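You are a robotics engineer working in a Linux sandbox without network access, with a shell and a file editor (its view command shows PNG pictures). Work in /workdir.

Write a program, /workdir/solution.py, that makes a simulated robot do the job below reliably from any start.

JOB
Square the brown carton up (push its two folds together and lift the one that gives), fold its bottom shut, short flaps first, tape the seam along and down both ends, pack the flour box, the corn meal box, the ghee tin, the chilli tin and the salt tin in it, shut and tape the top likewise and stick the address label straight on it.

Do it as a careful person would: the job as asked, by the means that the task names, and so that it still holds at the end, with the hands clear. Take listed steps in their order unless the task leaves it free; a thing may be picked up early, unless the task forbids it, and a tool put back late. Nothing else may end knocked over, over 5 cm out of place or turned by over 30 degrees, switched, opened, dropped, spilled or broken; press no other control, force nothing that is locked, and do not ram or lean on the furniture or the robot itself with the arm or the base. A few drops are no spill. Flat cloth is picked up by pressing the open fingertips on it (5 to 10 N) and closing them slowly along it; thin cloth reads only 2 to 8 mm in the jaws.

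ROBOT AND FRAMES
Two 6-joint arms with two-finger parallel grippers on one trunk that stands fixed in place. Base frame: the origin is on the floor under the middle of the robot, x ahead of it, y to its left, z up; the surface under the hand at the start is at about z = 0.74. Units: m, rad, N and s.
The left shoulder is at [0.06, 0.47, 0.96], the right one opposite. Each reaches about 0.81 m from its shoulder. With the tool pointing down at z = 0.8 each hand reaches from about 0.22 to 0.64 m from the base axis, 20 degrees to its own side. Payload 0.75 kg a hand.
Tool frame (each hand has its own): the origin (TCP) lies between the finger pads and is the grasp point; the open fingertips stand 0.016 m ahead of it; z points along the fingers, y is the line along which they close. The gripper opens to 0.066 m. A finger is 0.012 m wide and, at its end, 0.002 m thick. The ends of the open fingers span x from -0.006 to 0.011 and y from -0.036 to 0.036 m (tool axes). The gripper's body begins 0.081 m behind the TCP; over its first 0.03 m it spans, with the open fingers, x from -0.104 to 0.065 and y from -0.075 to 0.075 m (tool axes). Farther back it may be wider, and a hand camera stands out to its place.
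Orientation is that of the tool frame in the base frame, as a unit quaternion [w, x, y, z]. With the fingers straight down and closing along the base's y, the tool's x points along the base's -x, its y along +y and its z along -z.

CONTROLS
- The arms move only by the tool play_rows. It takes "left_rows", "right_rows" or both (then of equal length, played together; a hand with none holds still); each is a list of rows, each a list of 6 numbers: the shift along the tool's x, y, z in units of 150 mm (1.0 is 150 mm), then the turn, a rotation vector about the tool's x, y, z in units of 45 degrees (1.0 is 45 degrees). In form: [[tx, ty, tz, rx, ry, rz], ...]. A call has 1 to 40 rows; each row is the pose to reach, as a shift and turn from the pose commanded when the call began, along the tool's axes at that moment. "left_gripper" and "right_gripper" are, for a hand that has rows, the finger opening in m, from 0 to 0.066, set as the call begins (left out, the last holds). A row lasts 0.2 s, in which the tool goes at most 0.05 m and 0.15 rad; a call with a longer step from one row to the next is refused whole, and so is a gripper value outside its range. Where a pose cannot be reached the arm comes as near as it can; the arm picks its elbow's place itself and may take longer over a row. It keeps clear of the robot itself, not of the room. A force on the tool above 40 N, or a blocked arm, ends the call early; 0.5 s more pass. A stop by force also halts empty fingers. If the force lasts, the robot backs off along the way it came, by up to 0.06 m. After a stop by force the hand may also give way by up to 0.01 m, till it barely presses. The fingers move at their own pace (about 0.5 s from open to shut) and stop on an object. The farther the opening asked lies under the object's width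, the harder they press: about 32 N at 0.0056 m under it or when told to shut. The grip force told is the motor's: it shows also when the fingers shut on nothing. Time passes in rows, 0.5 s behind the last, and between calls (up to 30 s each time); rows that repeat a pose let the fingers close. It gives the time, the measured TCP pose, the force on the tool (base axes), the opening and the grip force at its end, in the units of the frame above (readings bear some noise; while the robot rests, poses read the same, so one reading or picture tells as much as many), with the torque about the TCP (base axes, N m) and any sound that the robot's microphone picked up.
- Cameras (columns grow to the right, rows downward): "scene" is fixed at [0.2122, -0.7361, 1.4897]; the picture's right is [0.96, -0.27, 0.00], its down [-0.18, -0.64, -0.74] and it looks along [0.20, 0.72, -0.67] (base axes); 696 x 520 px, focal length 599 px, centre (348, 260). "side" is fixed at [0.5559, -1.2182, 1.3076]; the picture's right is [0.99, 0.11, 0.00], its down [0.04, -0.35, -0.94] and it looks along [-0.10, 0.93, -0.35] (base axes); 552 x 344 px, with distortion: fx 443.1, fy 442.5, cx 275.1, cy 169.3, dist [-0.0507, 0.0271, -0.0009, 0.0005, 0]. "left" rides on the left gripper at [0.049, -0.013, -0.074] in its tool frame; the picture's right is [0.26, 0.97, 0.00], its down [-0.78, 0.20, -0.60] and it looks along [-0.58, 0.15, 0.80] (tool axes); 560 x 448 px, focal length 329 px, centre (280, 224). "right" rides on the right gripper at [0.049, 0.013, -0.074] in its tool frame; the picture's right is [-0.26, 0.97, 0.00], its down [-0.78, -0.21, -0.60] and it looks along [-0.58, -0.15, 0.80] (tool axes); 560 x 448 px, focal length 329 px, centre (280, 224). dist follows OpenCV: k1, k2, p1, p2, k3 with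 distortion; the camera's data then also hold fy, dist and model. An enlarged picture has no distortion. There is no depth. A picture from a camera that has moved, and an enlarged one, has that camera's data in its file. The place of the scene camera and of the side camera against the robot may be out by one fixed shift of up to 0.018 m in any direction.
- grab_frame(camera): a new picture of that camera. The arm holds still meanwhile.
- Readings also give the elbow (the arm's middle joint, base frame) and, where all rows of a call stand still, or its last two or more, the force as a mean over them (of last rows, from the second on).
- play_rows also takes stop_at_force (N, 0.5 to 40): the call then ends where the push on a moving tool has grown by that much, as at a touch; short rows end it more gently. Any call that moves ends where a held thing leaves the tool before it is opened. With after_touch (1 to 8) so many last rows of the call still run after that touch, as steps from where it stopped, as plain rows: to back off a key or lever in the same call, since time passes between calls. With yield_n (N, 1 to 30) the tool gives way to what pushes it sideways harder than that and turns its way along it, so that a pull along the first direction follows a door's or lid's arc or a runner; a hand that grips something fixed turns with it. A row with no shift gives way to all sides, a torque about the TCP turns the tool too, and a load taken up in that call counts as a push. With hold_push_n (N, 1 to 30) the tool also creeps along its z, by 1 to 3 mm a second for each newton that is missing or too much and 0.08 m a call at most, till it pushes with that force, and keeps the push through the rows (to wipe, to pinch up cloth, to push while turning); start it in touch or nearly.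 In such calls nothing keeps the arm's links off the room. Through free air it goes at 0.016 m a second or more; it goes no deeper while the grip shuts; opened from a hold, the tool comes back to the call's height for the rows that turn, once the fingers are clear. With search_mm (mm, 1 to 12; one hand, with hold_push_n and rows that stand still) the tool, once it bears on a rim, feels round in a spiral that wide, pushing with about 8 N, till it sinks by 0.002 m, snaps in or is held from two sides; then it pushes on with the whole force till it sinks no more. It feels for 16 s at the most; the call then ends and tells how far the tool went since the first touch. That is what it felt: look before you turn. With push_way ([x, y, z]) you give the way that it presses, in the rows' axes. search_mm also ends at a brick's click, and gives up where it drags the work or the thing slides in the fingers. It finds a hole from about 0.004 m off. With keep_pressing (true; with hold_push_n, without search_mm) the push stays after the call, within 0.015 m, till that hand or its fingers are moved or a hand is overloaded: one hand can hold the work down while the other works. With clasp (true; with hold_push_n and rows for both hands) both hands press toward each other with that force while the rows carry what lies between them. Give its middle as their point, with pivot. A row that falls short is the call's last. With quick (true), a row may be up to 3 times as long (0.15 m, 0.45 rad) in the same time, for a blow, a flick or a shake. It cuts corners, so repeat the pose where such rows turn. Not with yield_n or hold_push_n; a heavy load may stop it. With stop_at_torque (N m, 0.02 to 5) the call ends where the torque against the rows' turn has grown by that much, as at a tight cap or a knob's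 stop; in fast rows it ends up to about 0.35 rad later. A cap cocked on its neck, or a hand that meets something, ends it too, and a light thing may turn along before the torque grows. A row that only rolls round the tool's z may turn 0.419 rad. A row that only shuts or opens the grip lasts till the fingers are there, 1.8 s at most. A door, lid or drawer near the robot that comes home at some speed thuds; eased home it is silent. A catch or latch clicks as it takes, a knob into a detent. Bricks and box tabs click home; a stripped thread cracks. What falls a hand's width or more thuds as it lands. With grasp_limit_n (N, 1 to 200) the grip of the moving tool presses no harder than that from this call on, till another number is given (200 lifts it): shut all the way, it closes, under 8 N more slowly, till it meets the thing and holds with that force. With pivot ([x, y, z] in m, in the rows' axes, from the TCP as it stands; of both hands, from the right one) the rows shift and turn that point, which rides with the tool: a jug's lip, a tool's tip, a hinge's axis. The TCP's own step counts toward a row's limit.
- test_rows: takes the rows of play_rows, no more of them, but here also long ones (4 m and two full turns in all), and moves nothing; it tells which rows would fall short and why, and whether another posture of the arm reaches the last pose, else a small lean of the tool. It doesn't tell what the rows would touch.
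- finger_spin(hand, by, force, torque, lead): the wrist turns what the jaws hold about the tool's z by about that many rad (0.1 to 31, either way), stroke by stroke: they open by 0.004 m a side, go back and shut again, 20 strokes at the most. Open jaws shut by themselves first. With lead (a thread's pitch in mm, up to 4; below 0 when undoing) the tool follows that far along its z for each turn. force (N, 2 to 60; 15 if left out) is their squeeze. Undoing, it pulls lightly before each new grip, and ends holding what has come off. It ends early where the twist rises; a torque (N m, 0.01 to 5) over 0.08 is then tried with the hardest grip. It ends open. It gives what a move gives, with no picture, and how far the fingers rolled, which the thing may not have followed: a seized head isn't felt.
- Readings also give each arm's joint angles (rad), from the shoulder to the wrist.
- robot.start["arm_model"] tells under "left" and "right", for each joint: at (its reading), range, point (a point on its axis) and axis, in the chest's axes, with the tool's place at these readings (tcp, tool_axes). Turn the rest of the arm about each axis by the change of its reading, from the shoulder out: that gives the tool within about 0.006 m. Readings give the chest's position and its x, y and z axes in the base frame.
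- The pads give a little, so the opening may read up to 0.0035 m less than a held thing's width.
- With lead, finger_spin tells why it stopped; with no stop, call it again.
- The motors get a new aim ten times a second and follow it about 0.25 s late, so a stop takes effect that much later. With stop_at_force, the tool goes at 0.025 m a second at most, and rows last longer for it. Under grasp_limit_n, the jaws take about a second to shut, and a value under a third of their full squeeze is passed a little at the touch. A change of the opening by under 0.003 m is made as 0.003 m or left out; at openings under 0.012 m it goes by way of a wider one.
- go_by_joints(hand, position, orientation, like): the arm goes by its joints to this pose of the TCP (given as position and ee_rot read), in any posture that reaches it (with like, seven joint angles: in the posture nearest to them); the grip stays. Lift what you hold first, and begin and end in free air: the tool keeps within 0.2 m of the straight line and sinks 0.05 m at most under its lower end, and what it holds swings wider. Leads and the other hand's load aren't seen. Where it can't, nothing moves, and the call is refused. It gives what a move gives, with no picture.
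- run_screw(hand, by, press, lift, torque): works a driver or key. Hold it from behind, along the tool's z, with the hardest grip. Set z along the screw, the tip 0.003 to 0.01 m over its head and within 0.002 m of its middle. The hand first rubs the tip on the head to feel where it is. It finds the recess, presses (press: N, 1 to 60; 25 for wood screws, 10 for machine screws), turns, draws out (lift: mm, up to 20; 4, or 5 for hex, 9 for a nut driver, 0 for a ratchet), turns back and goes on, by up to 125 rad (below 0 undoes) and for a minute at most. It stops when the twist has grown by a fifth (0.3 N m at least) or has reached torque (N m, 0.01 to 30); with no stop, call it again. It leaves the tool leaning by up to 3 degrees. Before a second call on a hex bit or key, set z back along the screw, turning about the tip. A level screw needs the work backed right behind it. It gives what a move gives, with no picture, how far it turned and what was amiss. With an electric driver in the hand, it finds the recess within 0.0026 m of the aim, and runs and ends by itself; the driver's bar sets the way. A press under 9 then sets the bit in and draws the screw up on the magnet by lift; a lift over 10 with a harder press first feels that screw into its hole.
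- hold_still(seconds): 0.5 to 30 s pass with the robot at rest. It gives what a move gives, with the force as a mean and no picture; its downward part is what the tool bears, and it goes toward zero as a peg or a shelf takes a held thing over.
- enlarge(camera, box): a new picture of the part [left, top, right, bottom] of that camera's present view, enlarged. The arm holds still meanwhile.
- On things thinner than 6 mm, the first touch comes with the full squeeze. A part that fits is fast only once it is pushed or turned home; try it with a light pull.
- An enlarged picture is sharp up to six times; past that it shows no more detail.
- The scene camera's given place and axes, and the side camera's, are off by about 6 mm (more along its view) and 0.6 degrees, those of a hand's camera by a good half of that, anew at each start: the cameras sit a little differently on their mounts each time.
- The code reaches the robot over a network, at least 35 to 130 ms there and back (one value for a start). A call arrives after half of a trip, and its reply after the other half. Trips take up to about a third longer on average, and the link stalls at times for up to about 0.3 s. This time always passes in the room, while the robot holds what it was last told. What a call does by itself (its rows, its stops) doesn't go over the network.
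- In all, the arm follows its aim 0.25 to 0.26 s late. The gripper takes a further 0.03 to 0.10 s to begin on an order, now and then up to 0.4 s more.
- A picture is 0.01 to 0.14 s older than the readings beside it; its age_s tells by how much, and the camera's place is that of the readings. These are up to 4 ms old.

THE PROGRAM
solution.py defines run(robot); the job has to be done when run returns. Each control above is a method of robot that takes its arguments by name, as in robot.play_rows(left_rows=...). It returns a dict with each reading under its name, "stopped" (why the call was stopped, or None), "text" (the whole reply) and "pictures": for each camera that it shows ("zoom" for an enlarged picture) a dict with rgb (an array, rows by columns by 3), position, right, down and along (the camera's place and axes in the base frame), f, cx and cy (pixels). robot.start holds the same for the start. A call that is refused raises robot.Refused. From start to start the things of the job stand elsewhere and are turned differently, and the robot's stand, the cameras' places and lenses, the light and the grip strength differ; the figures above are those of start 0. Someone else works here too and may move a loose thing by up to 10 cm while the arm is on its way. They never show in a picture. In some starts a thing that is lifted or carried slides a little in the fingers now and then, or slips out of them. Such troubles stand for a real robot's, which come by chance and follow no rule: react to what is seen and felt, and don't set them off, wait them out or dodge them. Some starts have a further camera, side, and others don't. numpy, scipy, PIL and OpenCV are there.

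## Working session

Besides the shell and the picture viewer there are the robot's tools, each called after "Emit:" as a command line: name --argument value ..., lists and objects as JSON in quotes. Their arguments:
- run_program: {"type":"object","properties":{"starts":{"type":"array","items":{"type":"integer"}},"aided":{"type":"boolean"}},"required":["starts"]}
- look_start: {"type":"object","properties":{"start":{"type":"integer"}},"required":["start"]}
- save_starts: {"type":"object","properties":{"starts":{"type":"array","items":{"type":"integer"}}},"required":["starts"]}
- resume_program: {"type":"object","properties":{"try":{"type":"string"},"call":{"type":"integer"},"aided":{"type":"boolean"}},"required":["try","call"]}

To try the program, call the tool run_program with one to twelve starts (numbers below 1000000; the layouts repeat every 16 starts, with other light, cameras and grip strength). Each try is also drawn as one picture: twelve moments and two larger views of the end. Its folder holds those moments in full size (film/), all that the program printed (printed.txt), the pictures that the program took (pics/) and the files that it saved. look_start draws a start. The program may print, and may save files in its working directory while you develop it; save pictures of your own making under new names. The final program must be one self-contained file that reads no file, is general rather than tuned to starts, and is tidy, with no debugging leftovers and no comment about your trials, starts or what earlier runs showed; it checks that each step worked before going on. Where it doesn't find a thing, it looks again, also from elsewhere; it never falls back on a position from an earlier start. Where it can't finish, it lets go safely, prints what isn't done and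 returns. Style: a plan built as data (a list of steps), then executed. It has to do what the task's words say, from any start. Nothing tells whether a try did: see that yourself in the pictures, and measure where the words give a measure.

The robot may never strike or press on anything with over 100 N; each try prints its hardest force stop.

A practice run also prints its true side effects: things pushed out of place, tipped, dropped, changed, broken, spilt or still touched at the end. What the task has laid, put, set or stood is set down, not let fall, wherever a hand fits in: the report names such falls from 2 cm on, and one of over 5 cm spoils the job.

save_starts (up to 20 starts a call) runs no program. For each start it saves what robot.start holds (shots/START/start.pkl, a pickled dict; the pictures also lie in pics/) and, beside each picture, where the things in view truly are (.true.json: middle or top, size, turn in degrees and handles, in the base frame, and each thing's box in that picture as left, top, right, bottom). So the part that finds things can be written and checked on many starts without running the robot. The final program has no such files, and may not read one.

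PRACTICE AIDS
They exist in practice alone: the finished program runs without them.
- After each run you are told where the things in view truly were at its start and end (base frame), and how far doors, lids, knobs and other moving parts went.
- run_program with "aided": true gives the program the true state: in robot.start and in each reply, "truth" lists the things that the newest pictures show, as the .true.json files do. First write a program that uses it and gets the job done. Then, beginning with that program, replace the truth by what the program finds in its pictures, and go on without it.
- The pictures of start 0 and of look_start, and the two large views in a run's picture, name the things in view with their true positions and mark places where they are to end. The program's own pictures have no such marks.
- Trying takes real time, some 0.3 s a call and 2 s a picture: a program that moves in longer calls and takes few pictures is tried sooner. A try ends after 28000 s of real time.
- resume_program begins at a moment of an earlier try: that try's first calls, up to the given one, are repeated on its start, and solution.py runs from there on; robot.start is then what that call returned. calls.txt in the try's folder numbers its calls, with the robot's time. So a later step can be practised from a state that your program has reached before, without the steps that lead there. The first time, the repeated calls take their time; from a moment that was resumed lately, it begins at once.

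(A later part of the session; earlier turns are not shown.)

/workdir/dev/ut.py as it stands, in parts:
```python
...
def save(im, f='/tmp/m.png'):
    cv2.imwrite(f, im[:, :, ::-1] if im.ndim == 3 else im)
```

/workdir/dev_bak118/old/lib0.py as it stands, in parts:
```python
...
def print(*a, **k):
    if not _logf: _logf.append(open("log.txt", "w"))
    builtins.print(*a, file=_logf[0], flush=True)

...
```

```bash
cd /workdir/dev; cat b; cat dbg.py; grep -n "#D" plan.py j2.py | cut -c1-200
```

```text
#!/bin/bash
# b [extra python lines]: builds the development solution
cd /workdir/dev; printf '%s\n' "$@" > /tmp/extra.py
./mk.sh core.py vis.py j0.py j1.py poses.py $(ls j[2-9].py) plan.py dbg.py /tmp/extra.py

# ---------------------------------------------------------------- development aids
import sys, builtins, traceback, pickle, json, time, glob
np.set_printoptions(precision=3, suppress=True, linewidth=200)
VERBOSE, WATCH, deg = False, {}, math.degrees
_logf, TRUTH, COUNT, JOB = [], {}, [0], []
def log(*a, **k):
    if not _logf: _logf.append(open("log.txt", "w"))
    builtins.print(*a, file=_logf[0], flush=True, **k)
def mm(v):
    return str(np.round(np.asarray(v) * 1000).astype(int).tolist()).replace(", ", ",")
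def watch_wall(elbow, T):
    for kind, v in (("elbow", elbow[1] - 0.53), ("hand", at(T, HAND)[:, 1].max() - JOB[0].L.wall + 0.003)):
        if v > 0:
            key = kind + " " + "/".join([f.name for f in traceback.extract_stack()[-7:-2] if f.name not in ("move", "ready", "carry_out", "run", "<listcomp>")])
            WATCH[key] = max(WATCH.get(key, (0,)), (v, mm(T[:3, 3])))
def true(name):
    return TRUTH.get(name, (0, None))[1]
def fresh():
    return {n: t for n, (c, t) in TRUTH.items() if c == COUNT[0]}
def state(tag=""):
    out = []
    for n, t in fresh().items():
        if n == "brown carton": out.append(f"C{mm(t['centre'])} y{t['yaw']:.0f} t{t['tilt']}")
        elif "carton" in n and "now" in t:
            w = n.split()[2:]
            if w[0] in ("back", "right") and w[1] == "wall": continue
            out.append((w[0][0].upper() + ("" if w[1] == "wall" else w[1][0])) + f"={t['now']:.0f}")
    log("   ", tag, " ".join(sorted(out)))
def brief(tag="", arms="LR", st=True):
    job = JOB[0]
    s = str(tag)
    for a in [getattr(job, c) for c in arms]:
        s += f" {a.name[0].upper()} lag={mm(a.lag)} g={a.gap*1000:.1f}"
    state(s) if st else log("   ", s)
def check_flat(job):
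    c = true("brown carton")
    if c: log("   flat off by", mm(job.box[:2, 3] - (np.array(c["centre"]) + 0.075 * heading(rad(c["yaw"])))[:2]), round(deg(wrap(yaw_of(job.box) - rad(c["yaw"]))), 1))
def check_carton(job):
    if job.stance == "flat": check_flat(job)
    elif job.stance in ("upright", "bottom up"): check_box(job)
    else: state(job.stance)
def true_box():
    cs, ys = [], []
    for n, t in fresh().items():
        if "carton" in n and "flap" in n and abs(t["axis"][2]) < 0.3:
            p, a = np.array(t["pivot"]), unit(t["axis"]); short = "left" in n or "right" in n
            inward = np.cross(a, UP if p[2] > (0.79 if JOB[0].upright else 0.866) else -UP)
            cs.append(p + (0.105 if short else 0.075) * inward)
            if not short: ys.append(math.atan2(a[1], a[0]))
    if "brown carton" in fresh(): ys = [rad(true("brown carton")["yaw"])]
    return level([*np.mean(cs, 0)[:2], TABLE], ys[0]) if cs and ys else None
FIXED = {}
def snap(cam, p=None, r=0.2):
    robot = JOB[0].robot
    if p is None: return robot.grab_frame(camera=cam)
    if cam not in FIXED: FIXED[cam] = robot.start.get("pictures", {}).get(cam) or robot.grab_frame(camera=cam)["pictures"][cam]
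    P = FIXED[cam]; d = np.asarray(p) - P["position"]; z = d @ P["along"]
    u = P["cx"] + P["f"] * (d @ P["right"]) / z, P["cy"] + P["f"] * (d @ P["down"]) / z; k = P["f"] * r / z
    H, W = P["rgb"].shape[:2]
    robot.enlarge(camera=cam, box=[int(v) for v in (max(0, u[0] - k * W / H), max(0, u[1] - k), min(W, u[0] + k * W / H), min(H, u[1] + k))])
def both(p, r=0.2):
    snap("scene", p, r); snap("side", p, r)
class Proxy:
    def __init__(s, robot):
        s.r, s.start, s.Refused = robot, robot.start, robot.Refused; s.note(robot.start)
    def note(s, r):
        for t in r.get("truth") or []: TRUTH[t["name"]] = (COUNT[0], t)
        if r.get("heard"): log("      heard", r["heard"], r.get("clock"))
        if r.get("stopped"): log("      STOPPED", r["stopped"][:110], r.get("clock"))
        for k in r:
            if k not in ("stopped", "text", "clock", "truth", "pictures", "chest position", "chest axes", "arm_model", "heard", "taken") and not k.startswith(("left_", "right_", "stop", "hardest")) and "joints allow" not in k and "times" not in k and "hardest" not in k:
                log("      NOTE", k, str(r[k])[:150])
    def __getattr__(s, name):
        def call(**k):
            r = getattr(s.r, name)(**k); COUNT[0] += 1; s.note(r); return r
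        return call
def run(robot):
    first, stop = globals().get("FIRST", 0), globals().get("STOP", 99)
    proxy = Proxy(robot)
    if globals().get("RESUME"):
        f = open(glob.glob(f"/workdir/runs/{RESUME}*/states.pkl")[0], "rb"); S = []
        while True:
            try: S.append(pickle.load(f))
            except EOFError: break
        first, clock, COUNT[0], arms, d, old = min(S, key=lambda s: abs(s[1] - robot.start["clock"]))
        if int(RESUME[:3]) <= 106:
            first += first > 8
            if d.get("gun_home") is not None: d["gun_home"] = shifted(d["gun_home"], -0.029 * UP)
        log("resumed at step", first, clock, robot.start["clock"])
        for n, v in old.items(): TRUTH.setdefault(n, v)
        job = Job.__new__(Job); job.sounds, job.packed, job.gun_home, job.flaps, job.has_gun = "", set(), None, None, False; job.__dict__.update(d); job.robot = proxy
        if "stance" not in d: job.stance = "upright" if d["upright"] else "on end" if d["tipped"] else "bottom up" if d["flaps"] is not None else "tube"
        job.L, job.R = job.arms = tuple(Arm.__new__(Arm) for _ in arms)
        for a, v in zip(job.arms, arms): a.wall = max(d.get("left", 0), 0.62); a.__dict__.update(v)
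        job.took(robot.start)
    else:
        job = Job(proxy)
    JOB.append(job)
    if "dry_hook" in globals(): robot.bot = job; dry_hook(job); first = FIRST
    out, shots = open("states.pkl", "wb"), open("views.pkl", "wb")
    pickle.dump([a.__dict__ for a in job.arms], shots); nview = [0]
    plain = Job.view
    def view(s, arm):
        v = plain(s, arm)
        pickle.dump(dict(n=nview[0], step=now[0], arm=arm.name, rgb=cv2.imencode(".png", v.rgb)[1].tobytes(), f=v.f, centre=v.centre, reading=v.reading, q=v.q, mount=v.mount, gap=arm.gap,
                         offset=arm.offset, lens=arm.lens, truth={n: t for n, (c, t) in TRUTH.items()}, fresh=list(fresh())), shots); shots.flush()
        v.n = nview[0]; nview[0] += 1
        return v
    Job.view = view; now = [0]
    try:
        for i, step in enumerate(PLAN + [Step("park", Job.park, lambda job: True, 1)]):
            if i < first: continue
            pickle.dump((i, job.last["clock"], COUNT[0], [a.__dict__ for a in job.arms], {k: v for k, v in job.__dict__.items() if k not in ("robot", "L", "R", "arms", "last", "views")}, TRUTH), out); out.flush()
            log(f"== {i} {step.name} (call {COUNT[0]}, {job.last['clock']:.0f} s, view {nview[0]})"); now[0] = i
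            if i > stop: break
            if "views" not in job.__dict__ and i > 4: job.views = [job.view(a) for a in job.arms]
            WATCH.clear(); carry_out(job, step)
            for k, v in WATCH.items(): log("   WALL?", k, mm(v[0]), v[1])
        if "after" in globals(): after(job)
    except Exception:
        log("EXC", [(f.name, f.lineno) for f in traceback.extract_tb(sys.exc_info()[2])][1:], repr(sys.exc_info()[1])); builtins.print("EXC", [f.name for f in traceback.extract_tb(sys.exc_info()[2])][1:], sys.exc_info()[1])
def check_spot(job, name):
    t = true({"tape gun": "red tape gun", "label": "address label"}.get(name, name)); F = job.spots[name]
    if t: log("   spot", name, mm(F[:2, 3]), "off", mm(F[:2, 3] - t["centre"][:2]), "" if "tin" in name else round(deg(wrap(yaw_of(F) - rad(t["yaw"]) - (name != "tape gun") * math.pi / 2, math.pi)), 1))
def check_box(job):
    B = true_box()
    if B is not None: log("   box off by", mm(job.box[:2, 3] - B[:2, 3]), round(deg(wrap(yaw_of(job.box) - yaw_of(B), math.pi)), 1))
    state()
def true_gun(G):
    t = fresh().get("red tape gun")
    if not t: return None
    c, h = np.array(t["centre"]), np.array(t["handles"][0]); d = unit(c - h); found = []
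    for a in np.arange(-20, 20, 0.25):
        z = rotm(d, rad(a)) @ unit(G[:3, 2] - d * (d @ G[:3, 2])); x = rotm(z, -math.atan2(0.0167, 0.0937)) @ d
        cost = ((deg(math.acos(z[2])) - t["tilt"]) / 0.8) ** 2 + (deg(wrap(math.atan2(x[1], x[0]) - rad(t["yaw"]))) / (0.5 + 0.7 / max(math.hypot(*x[:2]), 0.01))) ** 2 + (a / 3) ** 2
        found.append((cost, a, z, x))
    _, _, z, x = min(found, key=lambda f: f[:2])
    return pose(c, axes(z, x=x))
def check_gun(job, H):
    if globals().get("GUNVIEWS"): job.view(job.R)
    G = job.R.T @ inv(H); T = true_gun(G)
    if T is not None: D = inv(G) @ T; log("   gun in hand: handle off", mm(at(D, [-0.04, -0.0167, 0]) - [-0.04, -0.0167, 0]), "roller off", mm(at(D, ROLLER) - ROLLER), "turn", np.degrees(rotvec(D[:3, :3])).round(1), "gap", mm(job.R.gap))
def check_roller(job, top, place):
    if globals().get("GUNVIEWS"): job.view(job.R)
    G = job.R.T @ inv(job.grip); T = true_gun(G); B = true_box(); x = ""
    if T is not None and B is not None:
        B = level(B[:3, 3], yaw_of(job.box) + wrap(yaw_of(B) - yaw_of(job.box), math.pi)); T = inv(B) @ T
        x = f"true {mm(at(T, ROLLER) - (LOW if job.upright else HIGH) * UP)} axis {np.round(T[:3, 2], 2)} phi {deg(math.atan2(-T[0, 0], -T[2, 0])):.0f} box {mm(at(inv(job.box), B[:3, 3])[:2])} {deg(yaw_of(inv(job.box) @ B)):.1f}"
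    log("     ", mm(place[:2]), mm(at(inv(job.box) @ G, ROLLER) - top * UP), mm(job.R.gap), x, "F", round(np.linalg.norm(job.last["right_contact_force"])))
def check_label(job, tag):
    t = fresh().get("address label"); B = true_box()
    if t: log("   label", tag, mm(at(inv(job.box), t["centre"])), round(deg(wrap(rad(t["yaw"] + 90) - yaw_of(job.box), math.pi)), 1), "tilt", t["tilt"], t["foot_top_z"], "in hand", mm(at(inv(job.R.T), t["centre"])), "lag", mm(job.R.lag), "gap", job.R.gap)
plan.py:54:        log("   CHECK FAILED", step.name)  #D
j2.py:75:        brief("slid")  #D
j2.py:94:        brief(f"to{angles[-1]} span={mm(span())} slack={mm((R.lag - L.lag) @ ex)}")  #D
j2.py:119:    brief("press")  #D
j2.py:122:    brief("over")  #D
j2.py:125:    brief("back")  #D
j2.py:127:    brief("free")  #D
j2.py:161:    brief("pinch", arm.name[0].upper())  #D
j2.py:163:    brief("over", arm.name[0].upper())  #D
j2.py:166:        brief("down", arm.name[0].upper())  #D
j2.py:184:    brief("clasp")  #D
j2.py:188:        brief("over")  #D
j2.py:190:        brief("down")  #D
j2.py:254:        state(f"{angle} " + " ".join(f"{force[arm]:.1f} {mm(arm.lag)}" for arm in arms)) if VERBOSE or (angle, more) == stages[-1] else 0  #D
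j2.py:280:    state("off")  #D
```

```bash
cd /workdir/runs; sed -n '100,165p' 119_start107/calls.txt | paste - - - ; ls 119_start107/pics | grep png | tail -14 | paste -s; sed -n '140,240p' 119_start109/calls.txt | paste - - - -
```

```text
100 237.2 s play_rows	101 238.8 s play_rows	102 239.9 s play_rows
103 248.5 s play_rows	104 248.7 s grab_frame	105 257.3 s play_rows
106 257.5 s grab_frame	107 261.7 s play_rows	108 263.2 s go_by_joints
109 268.1 s play_rows	110 270.9 s play_rows	111 272.5 s go_by_joints
112 278.2 s play_rows	113 279.3 s play_rows	114 280.5 s play_rows
115 281.6 s play_rows	116 282.4 s play_rows	117 283.3 s play_rows
118 284.1 s play_rows	119 285.2 s play_rows	120 286.3 s play_rows
121 287.4 s play_rows	122 288.5 s play_rows	123 289.4 s play_rows
124 290.2 s play_rows	125 291.1 s play_rows	126 292.0 s play_rows
127 302.6 s hold_still	128 304.6 s play_rows	129 305.9 s play_rows
130 307.6 s play_rows	131 311.1 s play_rows	132 311.2 s grab_frame
133 314.7 s play_rows	134 314.8 s grab_frame	135 320.5 s play_rows
136 321.8 s play_rows	137 323.4 s play_rows	138 325.5 s play_rows
139 329.6 s play_rows	140 330.8 s play_rows	141 332.2 s play_rows
142 334.5 s play_rows	143 335.6 s play_rows	144 340.0 s play_rows
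145 340.1 s grab_frame	146 341.2 s play_rows	147 341.4 s grab_frame
148 348.3 s play_rows	149 353.5 s play_rows	150 354.5 s play_rows
151 356.0 s play_rows	152 357.3 s play_rows	153 358.1 s play_rows
154 358.9 s play_rows	155 360.0 s play_rows	156 361.2 s play_rows
157 362.3 s play_rows	158 363.3 s play_rows	159 364.4 s play_rows
160 365.3 s play_rows	161 371.9 s hold_still	162 374.1 s play_rows
163 375.2 s play_rows	164 376.2 s play_rows	165 382.9 s play_rows
082_left.png	085_right.png	108_left.png	110_right.png	129_left.png	132_right.png	161_left.png	163_right.png	176_left.png	178_right.png	199_left.png	201_right.png	213_left.png	215_right.png
140 314.7 s play_rows	141 316.1 s play_rows	142 324.3 s play_rows	143 324.3 s grab_frame
144 332.6 s play_rows	145 332.7 s grab_frame	146 336.0 s play_rows	147 337.6 s go_by_joints
148 342.8 s play_rows	149 346.0 s play_rows	150 347.6 s go_by_joints	151 352.4 s play_rows
152 353.4 s play_rows	153 354.6 s play_rows	154 355.6 s play_rows	155 356.4 s play_rows
156 357.2 s play_rows	157 358.2 s play_rows	158 359.2 s play_rows	159 360.1 s play_rows
160 361.2 s play_rows	161 362.2 s play_rows	162 363.1 s play_rows	163 363.9 s play_rows
164 364.7 s play_rows	165 365.6 s play_rows	166 376.2 s hold_still	167 378.2 s play_rows
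168 379.7 s play_rows	169 380.9 s play_rows	170 384.4 s play_rows	171 384.4 s grab_frame
172 387.9 s play_rows	173 387.9 s grab_frame	174 391.5 s play_rows	175 394.9 s play_rows
176 396.3 s play_rows	177 397.6 s play_rows	178 398.4 s play_rows	179 399.2 s play_rows
180 400.0 s play_rows	181 400.7 s play_rows	182 401.7 s play_rows	183 402.7 s play_rows
184 403.9 s play_rows	185 404.8 s play_rows	186 405.6 s play_rows	187 406.5 s play_rows
188 407.2 s play_rows	189 408.0 s play_rows	190 418.6 s hold_still	191 420.4 s play_rows
192 421.7 s play_rows	193 423.7 s play_rows	194 427.1 s play_rows	195 427.1 s grab_frame
196 430.6 s play_rows	197 430.6 s grab_frame	198 436.4 s play_rows	199 437.6 s play_rows
200 439.2 s play_rows	201 441.0 s play_rows	202 443.6 s play_rows	203 444.9 s play_rows
204 446.3 s play_rows	205 448.5 s play_rows	206 450.3 s play_rows	207 455.7 s play_rows
208 455.8 s grab_frame	209 456.8 s play_rows	210 456.9 s grab_frame	211 460.4 s play_rows
212 463.5 s play_rows	213 465.0 s play_rows	214 466.2 s play_rows	215 467.0 s play_rows
216 467.8 s play_rows	217 468.5 s play_rows	218 469.3 s play_rows	219 470.3 s play_rows
220 471.2 s play_rows	221 472.2 s play_rows	222 473.2 s play_rows	223 474.0 s play_rows
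224 474.8 s play_rows	225 475.5 s play_rows	226 476.3 s play_rows	227 486.9 s hold_still
228 488.7 s play_rows	229 489.8 s play_rows	230 491.0 s play_rows	231 494.4 s play_rows
232 494.5 s grab_frame	233 497.9 s play_rows	234 498.0 s grab_frame	235 499.4 s play_rows
236 500.2 s play_rows	237 501.4 s play_rows	238 502.1 s play_rows	239 505.9 s play_rows
240 509.7 s play_rows			
```

```bash
cd /workdir/dev; ./b "VERBOSE=True" "STOP=6"; tail -3 /workdir/solution.py; sed -n 245,300p j2.py
```

```text
    if t: log("   label", tag, mm(at(inv(job.box), t["centre"])), round(deg(wrap(rad(t["yaw"] + 90) - yaw_of(job.box), math.pi)), 1), "tilt", t["tilt"], t["foot_top_z"], "in hand", mm(at(inv(job.R.T), t["centre"])), "lag", mm(job.R.lag), "gap", job.R.gap)
VERBOSE=True
STOP=6
def follow(job, arms, stages, place, normal, force=None):
    """Lead hands through stages (angle, more force), each pushing along its normal with what it takes to keep up."""
    force = force or {arm: 0.0 for arm in arms}
    for angle, more in stages:
        n = {arm: normal(arm, angle) for arm in arms}
        if job.move({arm: place(arm, angle) for arm in arms}, pushes={arm: (force[arm] + more) * n[arm] for arm in arms}, step=0.012):
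            raise Trouble("a hand was stopped at a flap")
        for arm in arms:
            force[arm] = np.clip(force[arm] + more + 0.8 * (arm.lag @ n[arm]) / arm.give(n[arm]), 0, 14)
        state(f"{angle} " + " ".join(f"{force[arm]:.1f} {mm(arm.lag)}" for arm in arms)) if VERBOSE or (angle, more) == stages[-1] else 0  #D
    return force


def inward(B, kind):
    """The way to push a flap shut, by hand and angle."""
    return lambda arm, a: B[:3, :3] @ -(math.cos(rad(max(a, 0))) * outward(kind, arm.side) + math.sin(rad(max(a, 0))) * UP)


FOLDING = [(0, 1), (8, 4), (16, 1), (25, 0), (35, 0), (48, 0), (62, 0), (76, 0), (90, 0)]


def fold_bottom(job, kind, beyond, hold):
    """Fold a pair of the bottom's flaps in and on through the angles beyond, and hold them there for some seconds."""
    B, arms = job.box, job.arms
    place = lambda arm, angle, off=0.005: B @ bottom_flap(kind, arm.side, angle, off)
    for arm in arms:
        job.ready(arm, [shifted(place(arm, 0, 0.035), 0.05 * UP)] + [place(arm, a) for a in [0, 45, 90] + beyond])
    job.move({arm: place(arm, 0, 0.03) for arm in arms}, grips={arm: 0.05 * (kind == "long") for arm in arms})
    job.settle(*arms)
    follow(job, arms, FOLDING + [(a, 0) for a in beyond], place, inward(B, kind))
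    job.wait(hold)
    back = [(120, 0.005), (90, 0.005), (80, 0.03)] if kind == "short" else [(60, 0.005), (30, 0.02), (10, 0.035)]
    job.move({arm: [place(arm, *way) for way in back] for arm in arms}, step=0.02)
    job.move({arm: shifted(arm.aim, (TABLE + 0.29 - arm.tips[2]) * UP) for arm in arms})
    job.move({}, grips={arm: 0.066 for arm in arms})
    state("off")  #D


def fold_bottom_short(job):
    shift_open_box(job, "shutting", SHUTTING)
    fold_bottom(job, "short", [105, 120, 135, 150], 10)
    measure_box(job, job.box, 0, 88)


def fold_bottom_long(job):
    if abs(job.flaps[0]) < 15:
        shift_open_box(job, "bottom", TAPING[HIGH])
    fold_bottom(job, "long", [90], 6)
    measure_box(job, job.box, 48, 88)
```

Emit:
run_program --starts '[107,109,105]' --aided true

```text
start 107: the program ran to its end; ended at 385 s after 164 calls; force stops 0; side effects: none; picture: runs/120_start107/film.png
truly, at the start (base frame, m): brown carton middle [0.469, 0.183, 0.742], turned -81.0 degrees; flour box middle [0.587, 0.405, 0.761], turned 154.0 degrees; brown carton inside top [0.425, 0.177, 0.818], turned -81.0 degrees; corn meal box middle [0.614, 0.587, 0.761], turned 156.0 degrees; ghee tin middle [0.444, 0.489, 0.761], turned -97.0 degrees; chilli tin middle [0.46, 0.574, 0.758], turned 103.0 degrees; salt tin middle [0.392, 0.374, 0.758], turned 94.0 degrees; address label middle [0.637, -0.327, 0.815], turned -85.0 degrees; brown carton back bottom flap middle [0.404, 0.022, 0.751], turned to 0.0 degrees (shut 90.0, open 0.0); brown carton right bottom flap middle [0.412, -0.007, 0.744], turned to -0.0 degrees (shut 90.0, open 0.0); brown carton front bottom flap middle [0.382, 0.17, 0.742], turned to 0.0 degrees (shut 90.0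, open 0.0); brown carton back wall middle [0.492, 0.035, 0.751], turned to 178.0 degrees (shut 90.0, open 0.0); brown carton left bottom flap middle [0.381, 0.2, 0.748], turned to 0.0 degrees (shut 90.0, open 0.0); brown carton left wall middle [0.465, 0.213, 0.748], turned to 2.0 degrees (shut 90.0, open 0.0); brown carton left top flap middle [0.549, 0.226, 0.748], turned to 0.0 degrees (shut 90.0, open 0.0); brown carton back top flap middle [0.58, 0.049, 0.751], turned to 0.0 degrees (shut 90.0, open 0.0)
truly, at the end (base frame, m): brown carton middle [0.356, -0.082, 0.866], turned -26.0 degrees; flour box middle [0.587, 0.405, 0.761], turned 154.0 degrees; brown carton inside top [0.39, -0.013, 0.911], turned -26.0 degrees; corn meal box middle [0.614, 0.587, 0.761], turned 156.0 degrees; ghee tin middle [0.444, 0.489, 0.761], turned -97.0 degrees; chilli tin middle [0.46, 0.574, 0.758], turned 103.0 degrees; salt tin middle [0.392, 0.374, 0.758], turned 94.0 degrees; address label middle [0.637, -0.327, 0.815], turned -85.0 degrees; brown carton front bottom flap middle [0.369, -0.054, 0.94], turned to 52.7 degrees (shut 90.0, open 0.0); brown carton back bottom flap middle [0.414, 0.027, 0.94], turned to 52.7 degrees (shut 90.0, open 0.0); brown carton left bottom flap middle [0.329, 0.015, 0.914], turned to 89.2 degrees (shut 90.0, open 0.0); brown carton left wall middle [0.295, 0.033, 0.866], turned to 88.2 degrees (shut 90.0, open 0.0); brown carton back wall middle [0.427, 0.055, 0.866], turned to 91.8 degrees (shut 90.0, open 0.0); brown carton right bottom flap middle [0.454, -0.042, 0.914], turned to 88.7 degrees (shut 90.0, open 0.0); brown carton right wall middle [0.488, -0.06, 0.866], turned to 88.2 degrees (shut 90.0, open 0.0); brown carton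 front top flap middle [0.357, -0.081, 0.778], turned to 1.6 degrees (shut 90.0, open 0.0)
truly, parts that move: brown carton back bottom flap turns from 90 (shut) to 0 (open) degrees: 0 at the start, -2 to 90.3 on the way, 52.7 at the end; brown carton right bottom flap turns from 90 (shut) to 0 (open) degrees: -0 at the start, -0 to 146.8 on the way, 88.7 at the end; brown carton front bottom flap turns from 90 (shut) to 0 (open) degrees: 0 at the start, 0 to 90.4 on the way, 52.7 at the end; brown carton back wall turns from 90 (shut) to 0 (open) degrees: 178 at the start, 45 to 178 on the way, 91.8 at the end; brown carton left bottom flap turns from 90 (shut) to 0 (open) degrees: 0 at the start, 0 to 147.6 on the way, 89.2 at the end; brown carton left wall turns from 90 (shut) to 0 (open) degrees: 2 at the start, 2 to 98.2 on the way, 88.2 at the end; brown carton left top flap turns from 90 (shut) to 0 (open) degrees: 0 at the start, 0 to 0 on the way, 0 at the end; brown carton back top flap turns from 90 (shut) to 0 (open) degrees: 0 at the start, 0 to 3.2 on the way, 0.3 at the end

start 109: the program ran to its end; ended at 459 s after 207 calls; force stops 0; side effects: none; picture: runs/120_start109/film.png
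truly, at the start (base frame, m): brown carton middle [0.486, 0.102, 0.742], turned -93.0 degrees; flour box middle [0.455, 0.362, 0.761], turned -10.0 degrees; brown carton inside top [0.441, 0.105, 0.818], turned -93.0 degrees; corn meal box middle [0.603, 0.507, 0.761], turned -128.0 degrees; ghee tin middle [0.462, 0.255, 0.761], turned 110.0 degrees; chilli tin middle [0.333, 0.277, 0.758], turned 100.0 degrees; salt tin middle [0.327, 0.361, 0.758], turned 57.0 degrees; address label middle [0.602, -0.427, 0.815], turned -113.0 degrees; brown carton back bottom flap middle [0.388, -0.042, 0.751], turned to 0.0 degrees (shut 90.0, open 0.0); brown carton right bottom flap middle [0.39, -0.073, 0.744], turned to -0.0 degrees (shut 90.0, open 0.0); brown carton front bottom flap middle [0.397, 0.107, 0.742], turned to 0.0 degrees (shut 90.0, open 0.0); brown carton left bottom flap middle [0.403, 0.137, 0.748], turned to 0.0 degrees (shut 90.0, open 0.0); brown carton back wall middle [0.477, -0.048, 0.751], turned to 178.0 degrees (shut 90.0, open 0.0); brown carton left wall middle [0.487, 0.132, 0.748], turned to 2.0 degrees (shut 90.0, open 0.0); brown carton back top flap middle [0.565, -0.053, 0.751], turned to 0.0 degrees (shut 90.0, open 0.0); red tape gun middle [0.462, -0.234, 0.769], turned 8.0 degrees
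truly, at the end (base frame, m): brown carton middle [0.35, -0.06, 0.866], turned -25.0 degrees; flour box middle [0.455, 0.362, 0.761], turned -10.0 degrees; brown carton inside top [0.383, 0.009, 0.911], turned -25.0 degrees; corn meal box middle [0.603, 0.507, 0.761], turned -128.0 degrees; ghee tin middle [0.569, 0.312, 0.761], turned 110.0 degrees; chilli tin middle [0.365, 0.446, 0.758], turned 100.0 degrees; salt tin middle [0.327, 0.361, 0.758], turned 57.0 degrees; address label middle [0.602, -0.427, 0.815], turned -113.0 degrees; brown carton front bottom flap middle [0.363, -0.033, 0.94], turned to 52.8 degrees (shut 90.0, open 0.0); brown carton back bottom flap middle [0.406, 0.05, 0.94], turned to 52.7 degrees (shut 90.0, open 0.0); brown carton left bottom flap middle [0.322, 0.037, 0.914], turned to 88.6 degrees (shut 90.0, open 0.0); brown carton left wall middle [0.288, 0.054, 0.866], turned to 88.7 degrees (shut 90.0, open 0.0); brown carton back wall middle [0.419, 0.077, 0.866], turned to 91.3 degrees (shut 90.0, open 0.0); brown carton right bottom flap middle [0.447, -0.02, 0.914], turned to 89.4 degrees (shut 90.0, open 0.0); brown carton right wall middle [0.481, -0.037, 0.866], turned to 88.7 degrees (shut 90.0, open 0.0); brown carton front top flap middle [0.35, -0.06, 0.778], turned to -0.0 degrees (shut 90.0, open 0.0)
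truly, parts that move: brown carton back bottom flap turns from 90 (shut) to 0 (open) degrees: 0 at the start, -2 to 90.3 on the way, 52.7 at the end; brown carton right bottom flap turns from 90 (shut) to 0 (open) degrees: -0 at the start, -0 to 147.8 on the way, 89.4 at the end; brown carton front bottom flap turns from 90 (shut) to 0 (open) degrees: 0 at the start, 0 to 90.3 on the way, 52.8 at the end; brown carton left bottom flap turns from 90 (shut) to 0 (open) degrees: 0 at the start, 0 to 146.6 on the way, 88.6 at the end; brown carton back wall turns from 90 (shut) to 0 (open) degrees: 178 at the start, 45 to 178 on the way, 91.3 at the end; brown carton left wall turns from 90 (shut) to 0 (open) degrees: 2 at the start, 2 to 98.7 on the way, 88.7 at the end; brown carton back top flap turns from 90 (shut) to 0 (open) degrees: 0 at the start, 0 to 1.4 on the way, 1.4 at the end; brown carton left top flap turns from 90 (shut) to 0 (open) degrees: 0 at the start, 0 to 0 on the way, 0 at the end

start 105: the program ran to its end; ended at 464 s after 196 calls; force stops 1, the hardest at 40 N; side effects: none; picture: runs/120_start105/film.png
truly, at the start (base frame, m): brown carton middle [0.423, 0.103, 0.742], turned -94.0 degrees; flour box middle [0.608, 0.311, 0.761], turned -37.0 degrees; brown carton inside top [0.378, 0.105, 0.818], turned -94.0 degrees; corn meal box middle [0.54, 0.492, 0.761], turned 10.0 degrees; ghee tin middle [0.369, 0.281, 0.761], turned -147.0 degrees; chilli tin middle [0.481, 0.382, 0.758], turned -93.0 degrees; salt tin middle [0.345, 0.384, 0.758], turned -31.0 degrees; address label middle [0.62, -0.43, 0.815], turned -112.0 degrees; brown carton back bottom flap middle [0.325, -0.042, 0.751], turned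 to 0.0 degrees (shut 90.0, open 0.0); brown carton back wall middle [0.414, -0.047, 0.751], turned to 178.0 degrees (shut 90.0, open 0.0); brown carton front bottom flap middle [0.334, 0.108, 0.742], turned to 0.0 degrees (shut 90.0, open 0.0); brown carton right wall middle [0.412, -0.077, 0.744], turned to 2.0 degrees (shut 90.0, open 0.0); brown carton left bottom flap middle [0.34, 0.138, 0.748], turned to 0.0 degrees (shut 90.0, open 0.0); brown carton left wall middle [0.425, 0.133, 0.748], turned to 2.0 degrees (shut 90.0, open 0.0); brown carton back top flap middle [0.502, -0.053, 0.751], turned to 0.0 degrees (shut 90.0, open 0.0); brown carton left top flap middle [0.51, 0.127, 0.748], turned to 0.0 degrees (shut 90.0, open 0.0)
truly, at the end (base frame, m): brown carton middle [0.342, -0.056, 0.866], turned -25.0 degrees; flour box middle [0.608, 0.311, 0.761], turned -37.0 degrees; brown carton inside top [0.375, 0.013, 0.911], turned -25.0 degrees; corn meal box middle [0.54, 0.492, 0.761], turned 10.0 degrees; ghee tin middle [0.411, 0.457, 0.761], turned -147.0 degrees; chilli tin middle [0.481, 0.382, 0.758], turned -93.0 degrees; salt tin middle [0.345, 0.384, 0.758], turned -31.0 degrees; address label middle [0.62, -0.43, 0.815], turned -112.0 degrees; brown carton front bottom flap middle [0.355, -0.028, 0.94], turned to 52.7 degrees (shut 90.0, open 0.0); brown carton back bottom flap middle [0.399, 0.054, 0.94], turned to 52.8 degrees (shut 90.0, open 0.0); brown carton left bottom flap middle [0.315, 0.041, 0.913], turned to 89.8 degrees (shut 90.0, open 0.0); brown carton left wall middle [0.281, 0.059, 0.866], turned to 88.4 degrees (shut 90.0, open 0.0); brown carton back wall middle [0.412, 0.081, 0.866], turned to 91.6 degrees (shut 90.0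, open 0.0); brown carton right bottom flap middle [0.439, -0.016, 0.914], turned to 89.3 degrees (shut 90.0, open 0.0); brown carton right wall middle [0.474, -0.033, 0.866], turned to 88.4 degrees (shut 90.0, open 0.0); brown carton front top flap middle [0.342, -0.056, 0.778], turned to 0.2 degrees (shut 90.0, open 0.0)
truly, parts that move: brown carton back bottom flap turns from 90 (shut) to 0 (open) degrees: 0 at the start, -1.9 to 90.4 on the way, 52.8 at the end; brown carton back wall turns from 90 (shut) to 0 (open) degrees: 178 at the start, 45 to 178 on the way, 91.6 at the end; brown carton front bottom flap turns from 90 (shut) to 0 (open) degrees: 0 at the start, 0 to 90.4 on the way, 52.7 at the end; brown carton right wall turns from 90 (shut) to 0 (open) degrees: 2 at the start, 2 to 135 on the way, 88.4 at the end; brown carton left bottom flap turns from 90 (shut) to 0 (open) degrees: 0 at the start, 0 to 148.8 on the way, 89.8 at the end; brown carton left wall turns from 90 (shut) to 0 (open) degrees: 2 at the start, 2 to 93.8 on the way, 88.4 at the end; brown carton back top flap turns from 90 (shut) to 0 (open) degrees: 0 at the start, 0 to 2.3 on the way, 1.2 at the end; brown carton left top flap turns from 90 (shut) to 0 (open) degrees: 0 at the start, 0 to 0 on the way, 0 at the end
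```

```bash
cd /workdir/dev; for s in 109 107; do for k in 4 5 6; do ./sec 120_start$s $k 170; done; done; ./sm 120 | cut -c1-200
```

```text
== 4 stand it bottom up (call 127, 282 s, view 34)
 route left [ 0.37 -0.25 2.3 1.48 0.77 1.09] [ 0.33 0.4 1.89 -1.47 -1.19 0.12]
 route right [ 0.24 -0.29 2.32 1.4 0.9 1. ] [ 0.4 0.16 2.29 -1.12 -0.98 -0.21]
 clasp L lag=[-1,1,0] g=42.2 R lag=[-3,3,-1] g=41.8 Bb=0 C[444,-17,742] y-98 t0 L=89 Lb=0 Lt=0 Rb=0 Rt=-0
 over L lag=[-1,1,1] g=42.2 R lag=[-3,4,1] g=41.5 Bb=0 C[305,4,878] y-90 t90 L=90 Lb=0 Lt=0 Rb=0 Rt=-0
 down L lag=[-5,1,-6] g=41.8 R lag=[-4,4,-3] g=41.5 Bb=0 C[307,7,866] y-91 t90 L=90 Lb=0 Lt=0 Rb=0 Rt=-0
 route left [ 0.25 0.38 1.8 -1.68 -1.42 1.83] [ 0.35 -0.54 2.38 -1.84 -0.84 -1.8 ]
 route right [ 0.29 0.39 1.78 -1.68 -1.37 1.76] [ 0.45 -0.51 2.35 -1.85 -0.73 -1.86]
 measure bottom up [387,9] [88.8 2.1 -2. 0.2 0.8 -0.3] 0.89 253 views 34
 box off by [5,2] -0.2
 Bb=0 C[305,8,866] y-91 t90 Fb=0 L=90 Lb=0 Lt=0 Rb=0 Rt=-0
== 5 fold the bottom's short flaps (call 145, 332 s, view 36)
 route left [ 0.35 -0.54 2.38 -1.84 -0.84 -1.8 ] [0.54 0.11 1.64 0.58 1.14 0.39]
 route right [ 0.45 -0.51 2.35 -1.85 -0.73 -1.86] [0.6 0.11 1.64 0.54 1.1 0.4 ]
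 0 1.2 [-2,-1,-1] 0.4 [-2,-2,0] Bb=0 C[307,6,866] y-90 t90 Fb=0 L=89 Lb=4 Rb=5 Rt=-0
 8 4.0 [3,4,-2] 2.5 [0,-5,0] Bb=0 C[304,11,866] y-89 t90 Fb=0 L=88 Lb=12 Rb=12 Rt=-0
 16 4.6 [1,2,-2] 2.5 [-2,-2,0] Bb=0 C[304,11,866] y-89 t90 Fb=0 L=88 Lb=18 Rb=17 Rt=-0
 25 5.0 [-1,-1,-1] 2.7 [-4,1,1] Bb=0 C[304,11,866] y-89 t90 Fb=0 L=88 Lb=25 Rb=23 Rt=-0
 35 5.5 [0,0,-1] 2.8 [-4,0,-1] Bb=0 C[304,11,866] y-89 t90 Fb=0 L=88 Lb=34 Rb=34 Rt=-0
 48 5.8 [1,1,-2] 1.7 [-3,-3,0] Bb=0 C[303,11,866] y-89 t90 Fb=0 L=88 Lb=47 Rb=48 Rt=-0
 62 5.9 [2,3,-2] 1.6 [-2,-3,-1] Bb=0 C[301,11,866] y-89 t90 Fb=0 L=88 Lb=61 Rb=61 Rt=-0
 76 5.8 [3,2,0] 2.0 [-2,-5,-2] Bb=0 C[301,11,866] y-89 t90 Fb=0 L=88 Lb=75 Lt=0 Rb=74
 90 5.2 [3,2,1] 2.9 [-1,-5,-2] Bb=0 C[301,11,866] y-89 t90 Fb=0 L=88 Lb=89 Lt=0 Rb=86
 105 5.0 [3,1,1] 3.4 [0,-5,0] Bb=0 C[301,11,866] y-89 t90 Fb=0 L=88 Lb=103 Lt=0 Rb=102
 120 4.9 [1,0,0] 4.1 [-1,-4,0] Bb=0 C[302,10,866] y-89 t90 Fb=0 L=88 Lb=116 Lt=0 Rb=115
 135 3.9 [0,-4,1] 3.1 [0,0,4] Bb=0 C[302,10,866] y-89 t90 Fb=0 L=88 Lb=134 Rb=137 Rt=-0
 150 3.4 [-2,-2,-1] 3.0 [-1,-1,3] Bb=0 C[304,10,866] y-89 t90 L=88 Lb=146 Lt=0 Rb=148 Rt=-0
 off Bb=0 C[305,11,866] y-89 t90 Fb=0 L=88 Lb=89 Lt=0 Rb=90
 measure bottom up [387,12] [90.5 1.7 -1.9 88. 87.9 1.6] 0.94 357 views 36
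 box off by [5,3] -0.5
 Bb=0 C[305,11,866] y-89 t90 Fb=0 L=88 Lb=89 Lt=0 Rb=90 Rt=-0
== 6 fold the bottom's long flaps (call 173, 388 s, view 38)
 pinch L lag=[-2,2,0] g=2.4 Bb=-1 Bt=1 C[307,11,866] y-89 t90 Fb=0 L=88 Lb=88 Rb=89
 over L lag=[1,1,3] g=2.4 Bb=-2 Bt=1 C[349,-58,870] y-25 t88 Fb=0 L=88 Lb=88 Rb=89
 down L lag=[-1,0,0] g=2.4 Bb=-0 Bt=1 C[350,-60,866] y-25 t90 Fb=0 L=88 Lb=88 Rb=89
 measure bottom up [389,11] [154.8 -0.3 -0.4 88. 87.9 1.8] 0.91 292 views 38
 box off by [4,3] -0.2
 Bb=-0 C[351,-60,866] y-25 t90 Fb=0 Ft=0 L=87 Lb=88 Rb=89
 route left [ 0.34 -0.52 2.37 1.31 0.84 1.33] [ 0.45 0.49 1.17 0.87 1.51 -1.58]
 0 0.5 [1,2,0] 1.8 [0,1,0] Bb=1 C[350,-61,866] y-25 t90 Fb=2 Ft=0 L=87 Lb=88 Rb=89
 8 3.8 [2,4,-1] 4.5 [1,-1,0] Bb=10 C[350,-60,866] y-25 t90 Fb=10 Ft=0 L=87 Lb=88 Rb=89
 16 4.8 [-1,1,-1] 5.5 [1,0,0] Bb=15 C[350,-60,866] y-25 t90 Fb=18 Ft=0 L=87 Lb=88 Rb=89
 25 5.5 [-3,-2,-1] 7.1 [0,1,1] Bb=21 C[350,-60,866] y-25 t90 Fb=26 Ft=0 L=87 Lb=88 Rb=89
 35 5.5 [-1,0,0] 7.6 [0,1,0] Bb=33 C[350,-61,866] y-25 t90 Fb=36 Ft=0 L=88 Lb=88 Rb=89
 48 5.3 [1,2,-1] 8.0 [0,-1,-1] Bb=48 C[350,-61,866] y-25 t90 Fb=50 Ft=0 L=88 Lb=88 Rb=89
 62 4.8 [3,4,-1] 8.8 [-1,-1,-2] Bb=65 Bt=0 C[350,-61,866] y-25 t90 Fb=65 L=89 Lb=89 Rb=89
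 76 4.3 [4,5,0] 6.4 [2,1,5] Bb=81 C[349,-62,866] y-25 t90 Fb=87 Ft=1 L=89 Lb=90 Rb=90
 90 6.2 [-2,0,-5] 8.9 [-2,-1,-5] Bb=90 Bt=1 C[350,-60,866] y-25 t90 Fb=90 L=89 Lb=90 Rb=90
 90 7.9 [-2,0,-4] 11.3 [-1,-2,-5] Bb=90 Bt=1 C[350,-60,866] y-25 t90 Fb=90 L=89 Lb=90 Rb=90
 off Bb=53 C[350,-60,866] y-25 t90 Fb=53 Ft=-0 L=89 Lb=89 Rb=89
 route left [ 0.47 0.49 1.17 0.87 1.5 -1.56] [ 0.33 -0.52 2.37 1.31 0.85 1.33]
 measure bottom up [388,10] [154.7 53. 52.7 88. 88. 1.4] 0.97 289 views 40
 box off by [4,1] -0.3
 Bb=53 C[350,-60,866] y-25 t90 Fb=53 Ft=-0 L=89 Lb=89 Rb=89
== 4 stand it bottom up (call 84, 202 s, view 26)
 route left [ 0.34 -0.28 2.32 1.53 0.78 1. ] [ 0.36 0.28 2.09 -1.23 -1.08 -0.09]
 route right [ 0.25 -0.3 2.34 1.47 0.87 1.05] [ 0.31 0.25 2.15 -1.27 -1.1 -0.05]
 clasp L lag=[-2,-3,0] g=41.9 R lag=[-1,3,1] g=41.9 Bb=0 C[443,-14,742] y-91 t0 L=90 Lb=0 Lt=0 Rb=0 Rt=0
 over L lag=[0,-2,0] g=41.8 R lag=[-1,5,2] g=41.9 Bb=0 C[358,40,875] y-89 t90 L=87 Lb=0 Lt=0 Rb=0 Rt=0
 down L lag=[-5,-4,-7] g=42.5 R lag=[-3,2,-8] g=41.9 Bb=0 C[361,39,866] y-89 t90 L=89 Lb=0 Lt=0 Rb=0 Rt=0
 route left [ 0.13 0.5 1.61 -1.68 -1.51 1.81] [ 0.13 -0.39 2.27 -1.77 -1.01 -2. ]
 route right [ 0.3 0.55 1.52 -1.63 -1.37 1.92] [ 0.45 -0.3 2.2 -1.75 -0.71 -1.87]
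 measure bottom up [437,43] [91.3 1.8 -1.5 2.2 1. 1.1] 0.93 297 views 26
 box off by [2,5] 0.3
 Bb=0 C[359,38,866] y-89 t90 Fb=0 L=89 Lb=0 Lt=0 Rb=0 Rt=0
== 5 fold the bottom's short flaps (call 102, 254 s, view 28)
 route left [ 0.13 -0.39 2.27 -1.77 -1.01 -2. ] [0.4 0.17 1.56 0.65 1.19 0.24]
 route right [ 0.45 -0.3 2.2 -1.75 -0.71 -1.87] [0.56 0.35 1.3 0.58 1.2 0.45]
 0 0.9 [-1,0,-1] 0.7 [2,-1,0] Bb=0 C[359,41,866] y-89 t90 Fb=0 L=89 Lb=4 Rb=3 Rt=0
 8 3.7 [1,4,-1] 4.2 [4,-2,-2] Bb=0 C[358,39,866] y-89 t90 Fb=0 L=89 Lb=14 Rb=13 Rt=0
 16 4.1 [0,2,0] 4.2 [4,-4,-2] Bb=0 C[359,39,866] y-89 t90 Fb=0 L=89 Lb=20 Lt=0 Rb=23
 25 4.4 [-2,-1,0] 3.8 [2,-3,-3] Bb=0 C[359,39,866] y-89 t90 Fb=0 L=89 Lb=26 Lt=0 Rb=30
 35 4.6 [-2,-1,0] 3.6 [2,-3,-3] Bb=0 C[359,39,866] y-89 t90 Fb=0 L=89 Lb=36 Lt=0 Rb=39
 48 5.2 [0,0,-1] 4.0 [3,-3,-4] Bb=0 C[358,39,866] y-89 t90 Fb=0 L=89 Lb=48 Lt=0 Rb=50
 62 3.6 [1,3,1] 4.8 [4,-4,-4] Bb=0 C[357,39,866] y-89 t90 Fb=0 L=89 Lb=66 Lt=0 Rb=63
 76 3.5 [1,3,-1] 4.3 [4,-5,0] Bb=0 C[357,39,866] y-89 t90 Fb=0 L=89 Lb=76 Rb=79 Rt=0
 90 3.6 [2,4,0] 4.2 [4,-5,0] Bb=0 C[356,39,866] y-89 t90 Fb=0 L=89 Lb=90 Rb=91 Rt=0
 105 3.1 [2,2,2] 4.3 [4,-3,1] Bb=0 C[356,39,866] y-89 t90 Fb=0 L=89 Lb=105 Lt=0 Rb=104
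 120 3.4 [3,2,0] 4.6 [2,-2,0] Bb=0 C[357,39,866] y-89 t90 Fb=0 L=88 Lb=117 Rb=117 Rt=0
 135 2.7 [3,-1,2] 3.8 [1,2,2] Bb=0 C[357,39,866] y-89 t90 Fb=0 L=88 Lb=134 Rb=135 Rt=0
 150 2.3 [2,-1,1] 3.3 [-1,2,0] Bb=0 C[358,39,866] y-88 t90 L=88 Lb=147 Lt=0 Rb=147 Rt=0
 off Bb=0 C[361,40,866] y-89 t90 Fb=0 L=88 Lb=89 Rb=89 Rt=0
 measure bottom up [440,43] [91.5 2.2 -2.3 88.1 88. 2. ] 0.95 380 views 28
 box off by [3,4] 0.5
 Bb=0 C[361,40,866] y-89 t90 Fb=0 L=88 Lb=89 Lt=0 Rb=89 Rt=0
== 6 fold the bottom's long flaps (call 130, 312 s, view 30)
 pinch L lag=[0,0,0] g=2.5 Bb=-0 Bt=1 C[362,41,866] y-89 t90 Fb=0 L=88 Lb=89 Rb=89
 over L lag=[2,0,3] g=2.5 Bb=-2 Bt=1 C[355,-78,866] y-26 t87 Fb=0 L=88 Lb=89 Rb=89
 down L lag=[2,0,-1] g=2.5 Bb=0 Bt=1 C[356,-82,867] y-25 t90 Fb=0 L=87 Lb=89 Rb=89
 measure bottom up [394,-11] [154.9 3.9 1.5 88.1 88.1 2.9] 0.89 283 views 30
 box off by [3,3] -0.1
 Bb=0 C[356,-82,866] y-25 t90 Fb=0 Ft=1 L=87 Lb=89 Rb=89
 route left [ 0.4 -0.46 2.32 1.39 0.77 1.24] [ 0.46 0.55 1.07 0.93 1.51 -1.62]
 0 0.9 [1,0,0] 1.1 [0,0,3] Bb=3 C[356,-81,867] y-26 t90 Fb=4 Ft=1 L=87 Lb=89 Rb=89
 8 4.5 [1,2,-2] 1.6 [0,-2,1] Bb=13 C[357,-80,866] y-25 t90 Fb=13 Ft=1 L=87 Lb=89 Rb=89
 16 5.1 [1,2,-1] 0.0 [-2,0,1] Bb=21 C[357,-80,866] y-25 t90 Fb=20 Ft=1 L=87 Lb=89 Rb=89
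 25 5.5 [-2,-1,-1] 0.0 [-3,0,1] Bb=26 C[357,-80,866] y-25 t90 Fb=29 Ft=1 L=87 Lb=89 Rb=89
 35 5.5 [-1,1,0] 0.0 [-3,1,0] Bb=38 C[357,-80,866] y-25 t90 Fb=38 Ft=0 L=87 Lb=89 Rb=89
 48 5.2 [-1,1,1] 2.3 [-3,0,-4] Bb=55 Bt=3 C[359,-77,866] y-25 t90 Fb=48 L=87 Lb=89 Rb=89
 62 4.2 [0,1,2] 4.7 [-4,-2,-5] Bb=72 Bt=3 C[358,-78,866] y-25 t90 Fb=63 L=87 Lb=89 Rb=89
 76 3.5 [3,3,1] 5.6 [-4,-1,-2] Bb=85 Bt=1 C[357,-81,866] y-26 t90 Fb=82 L=88 Lb=89 Rb=90
 90 6.0 [-1,1,-7] 9.3 [-1,-3,-7] Bb=90 Bt=0 C[356,-82,866] y-26 t90 Fb=90 L=88 Lb=90 Rb=90
 90 8.4 [-2,0,-6] 12.8 [-2,-2,-7] Bb=90 Bt=0 C[356,-82,866] y-26 t90 Fb=90 L=88 Lb=90 Rb=90
 off Bb=53 C[356,-82,866] y-26 t90 Fb=53 Ft=2 L=88 Lb=89 Rb=89
 route left [ 0.49 0.55 1.07 0.93 1.49 -1.6 ] [ 0.4 -0.47 2.33 1.39 0.76 1.25]
 measure bottom up [394,-10] [154.5 53.4 51.6 88. 88. 2. ] 0.94 274 views 32
 box off by [3,4] 0.5
 Bb=53 C[356,-82,866] y-26 t90 Fb=53 Ft=2 L=88 Lb=89 Rb=89
-- 120_start105 == 7 tape the bottom (call 196, 464 s, view 40)
 3 STOPPED stopped in row 4 (left hand): the force on the tool passed its limit at 40 N (the readings are from after the 207.0
 3 CHECK FAILED square the carton up
-- 120_start107 == 7 tape the bottom (call 164, 385 s, view 34)
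-- 120_start109 == 7 tape the bottom (call 207, 459 s, view 42)
```

```bash
cd /workdir/runs; ls 119_start109/pics | grep png | tail -14 | paste -s; python3 - <<'EOF'
from PIL import Image
import glob
fs=sorted(glob.glob('/workdir/runs/119_start109/pics/*.png'))[-10:]
im=Image.new('RGB',(5*392,2*314))
for i,f in enumerate(fs):
    im.paste(Image.open(f).resize((392,314)),((i//2)*392,(i%2)*314))
im.save('/tmp/m109.png'); print([f.split('/')[-1] for f in fs])
fs=sorted(glob.glob('/workdir/runs/119_start107/pics/*.png'))[-10:]
im=Image.new('RGB',(5*392,2*314))
for i,f in enumerate(fs):
    im.paste(Image.open(f).resize((392,314)),((i//2)*392,(i%2)*314))
im.save('/tmp/m107.png'); print([f.split('/')[-1] for f in fs])
EOF
```

```text
127_left.png	129_right.png	152_left.png	154_right.png	172_left.png	175_right.png	203_left.png	205_right.png	229_left.png	231_right.png	243_left.png	245_right.png	269_left.png	271_right.png
['172_left.png', '175_right.png', '203_left.png', '205_right.png', '229_left.png', '231_right.png', '243_left.png', '245_right.png', '269_left.png', '271_right.png']
['129_left.png', '132_right.png', '161_left.png', '163_right.png', '176_left.png', '178_right.png', '199_left.png', '201_right.png', '213_left.png', '215_right.png']
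```

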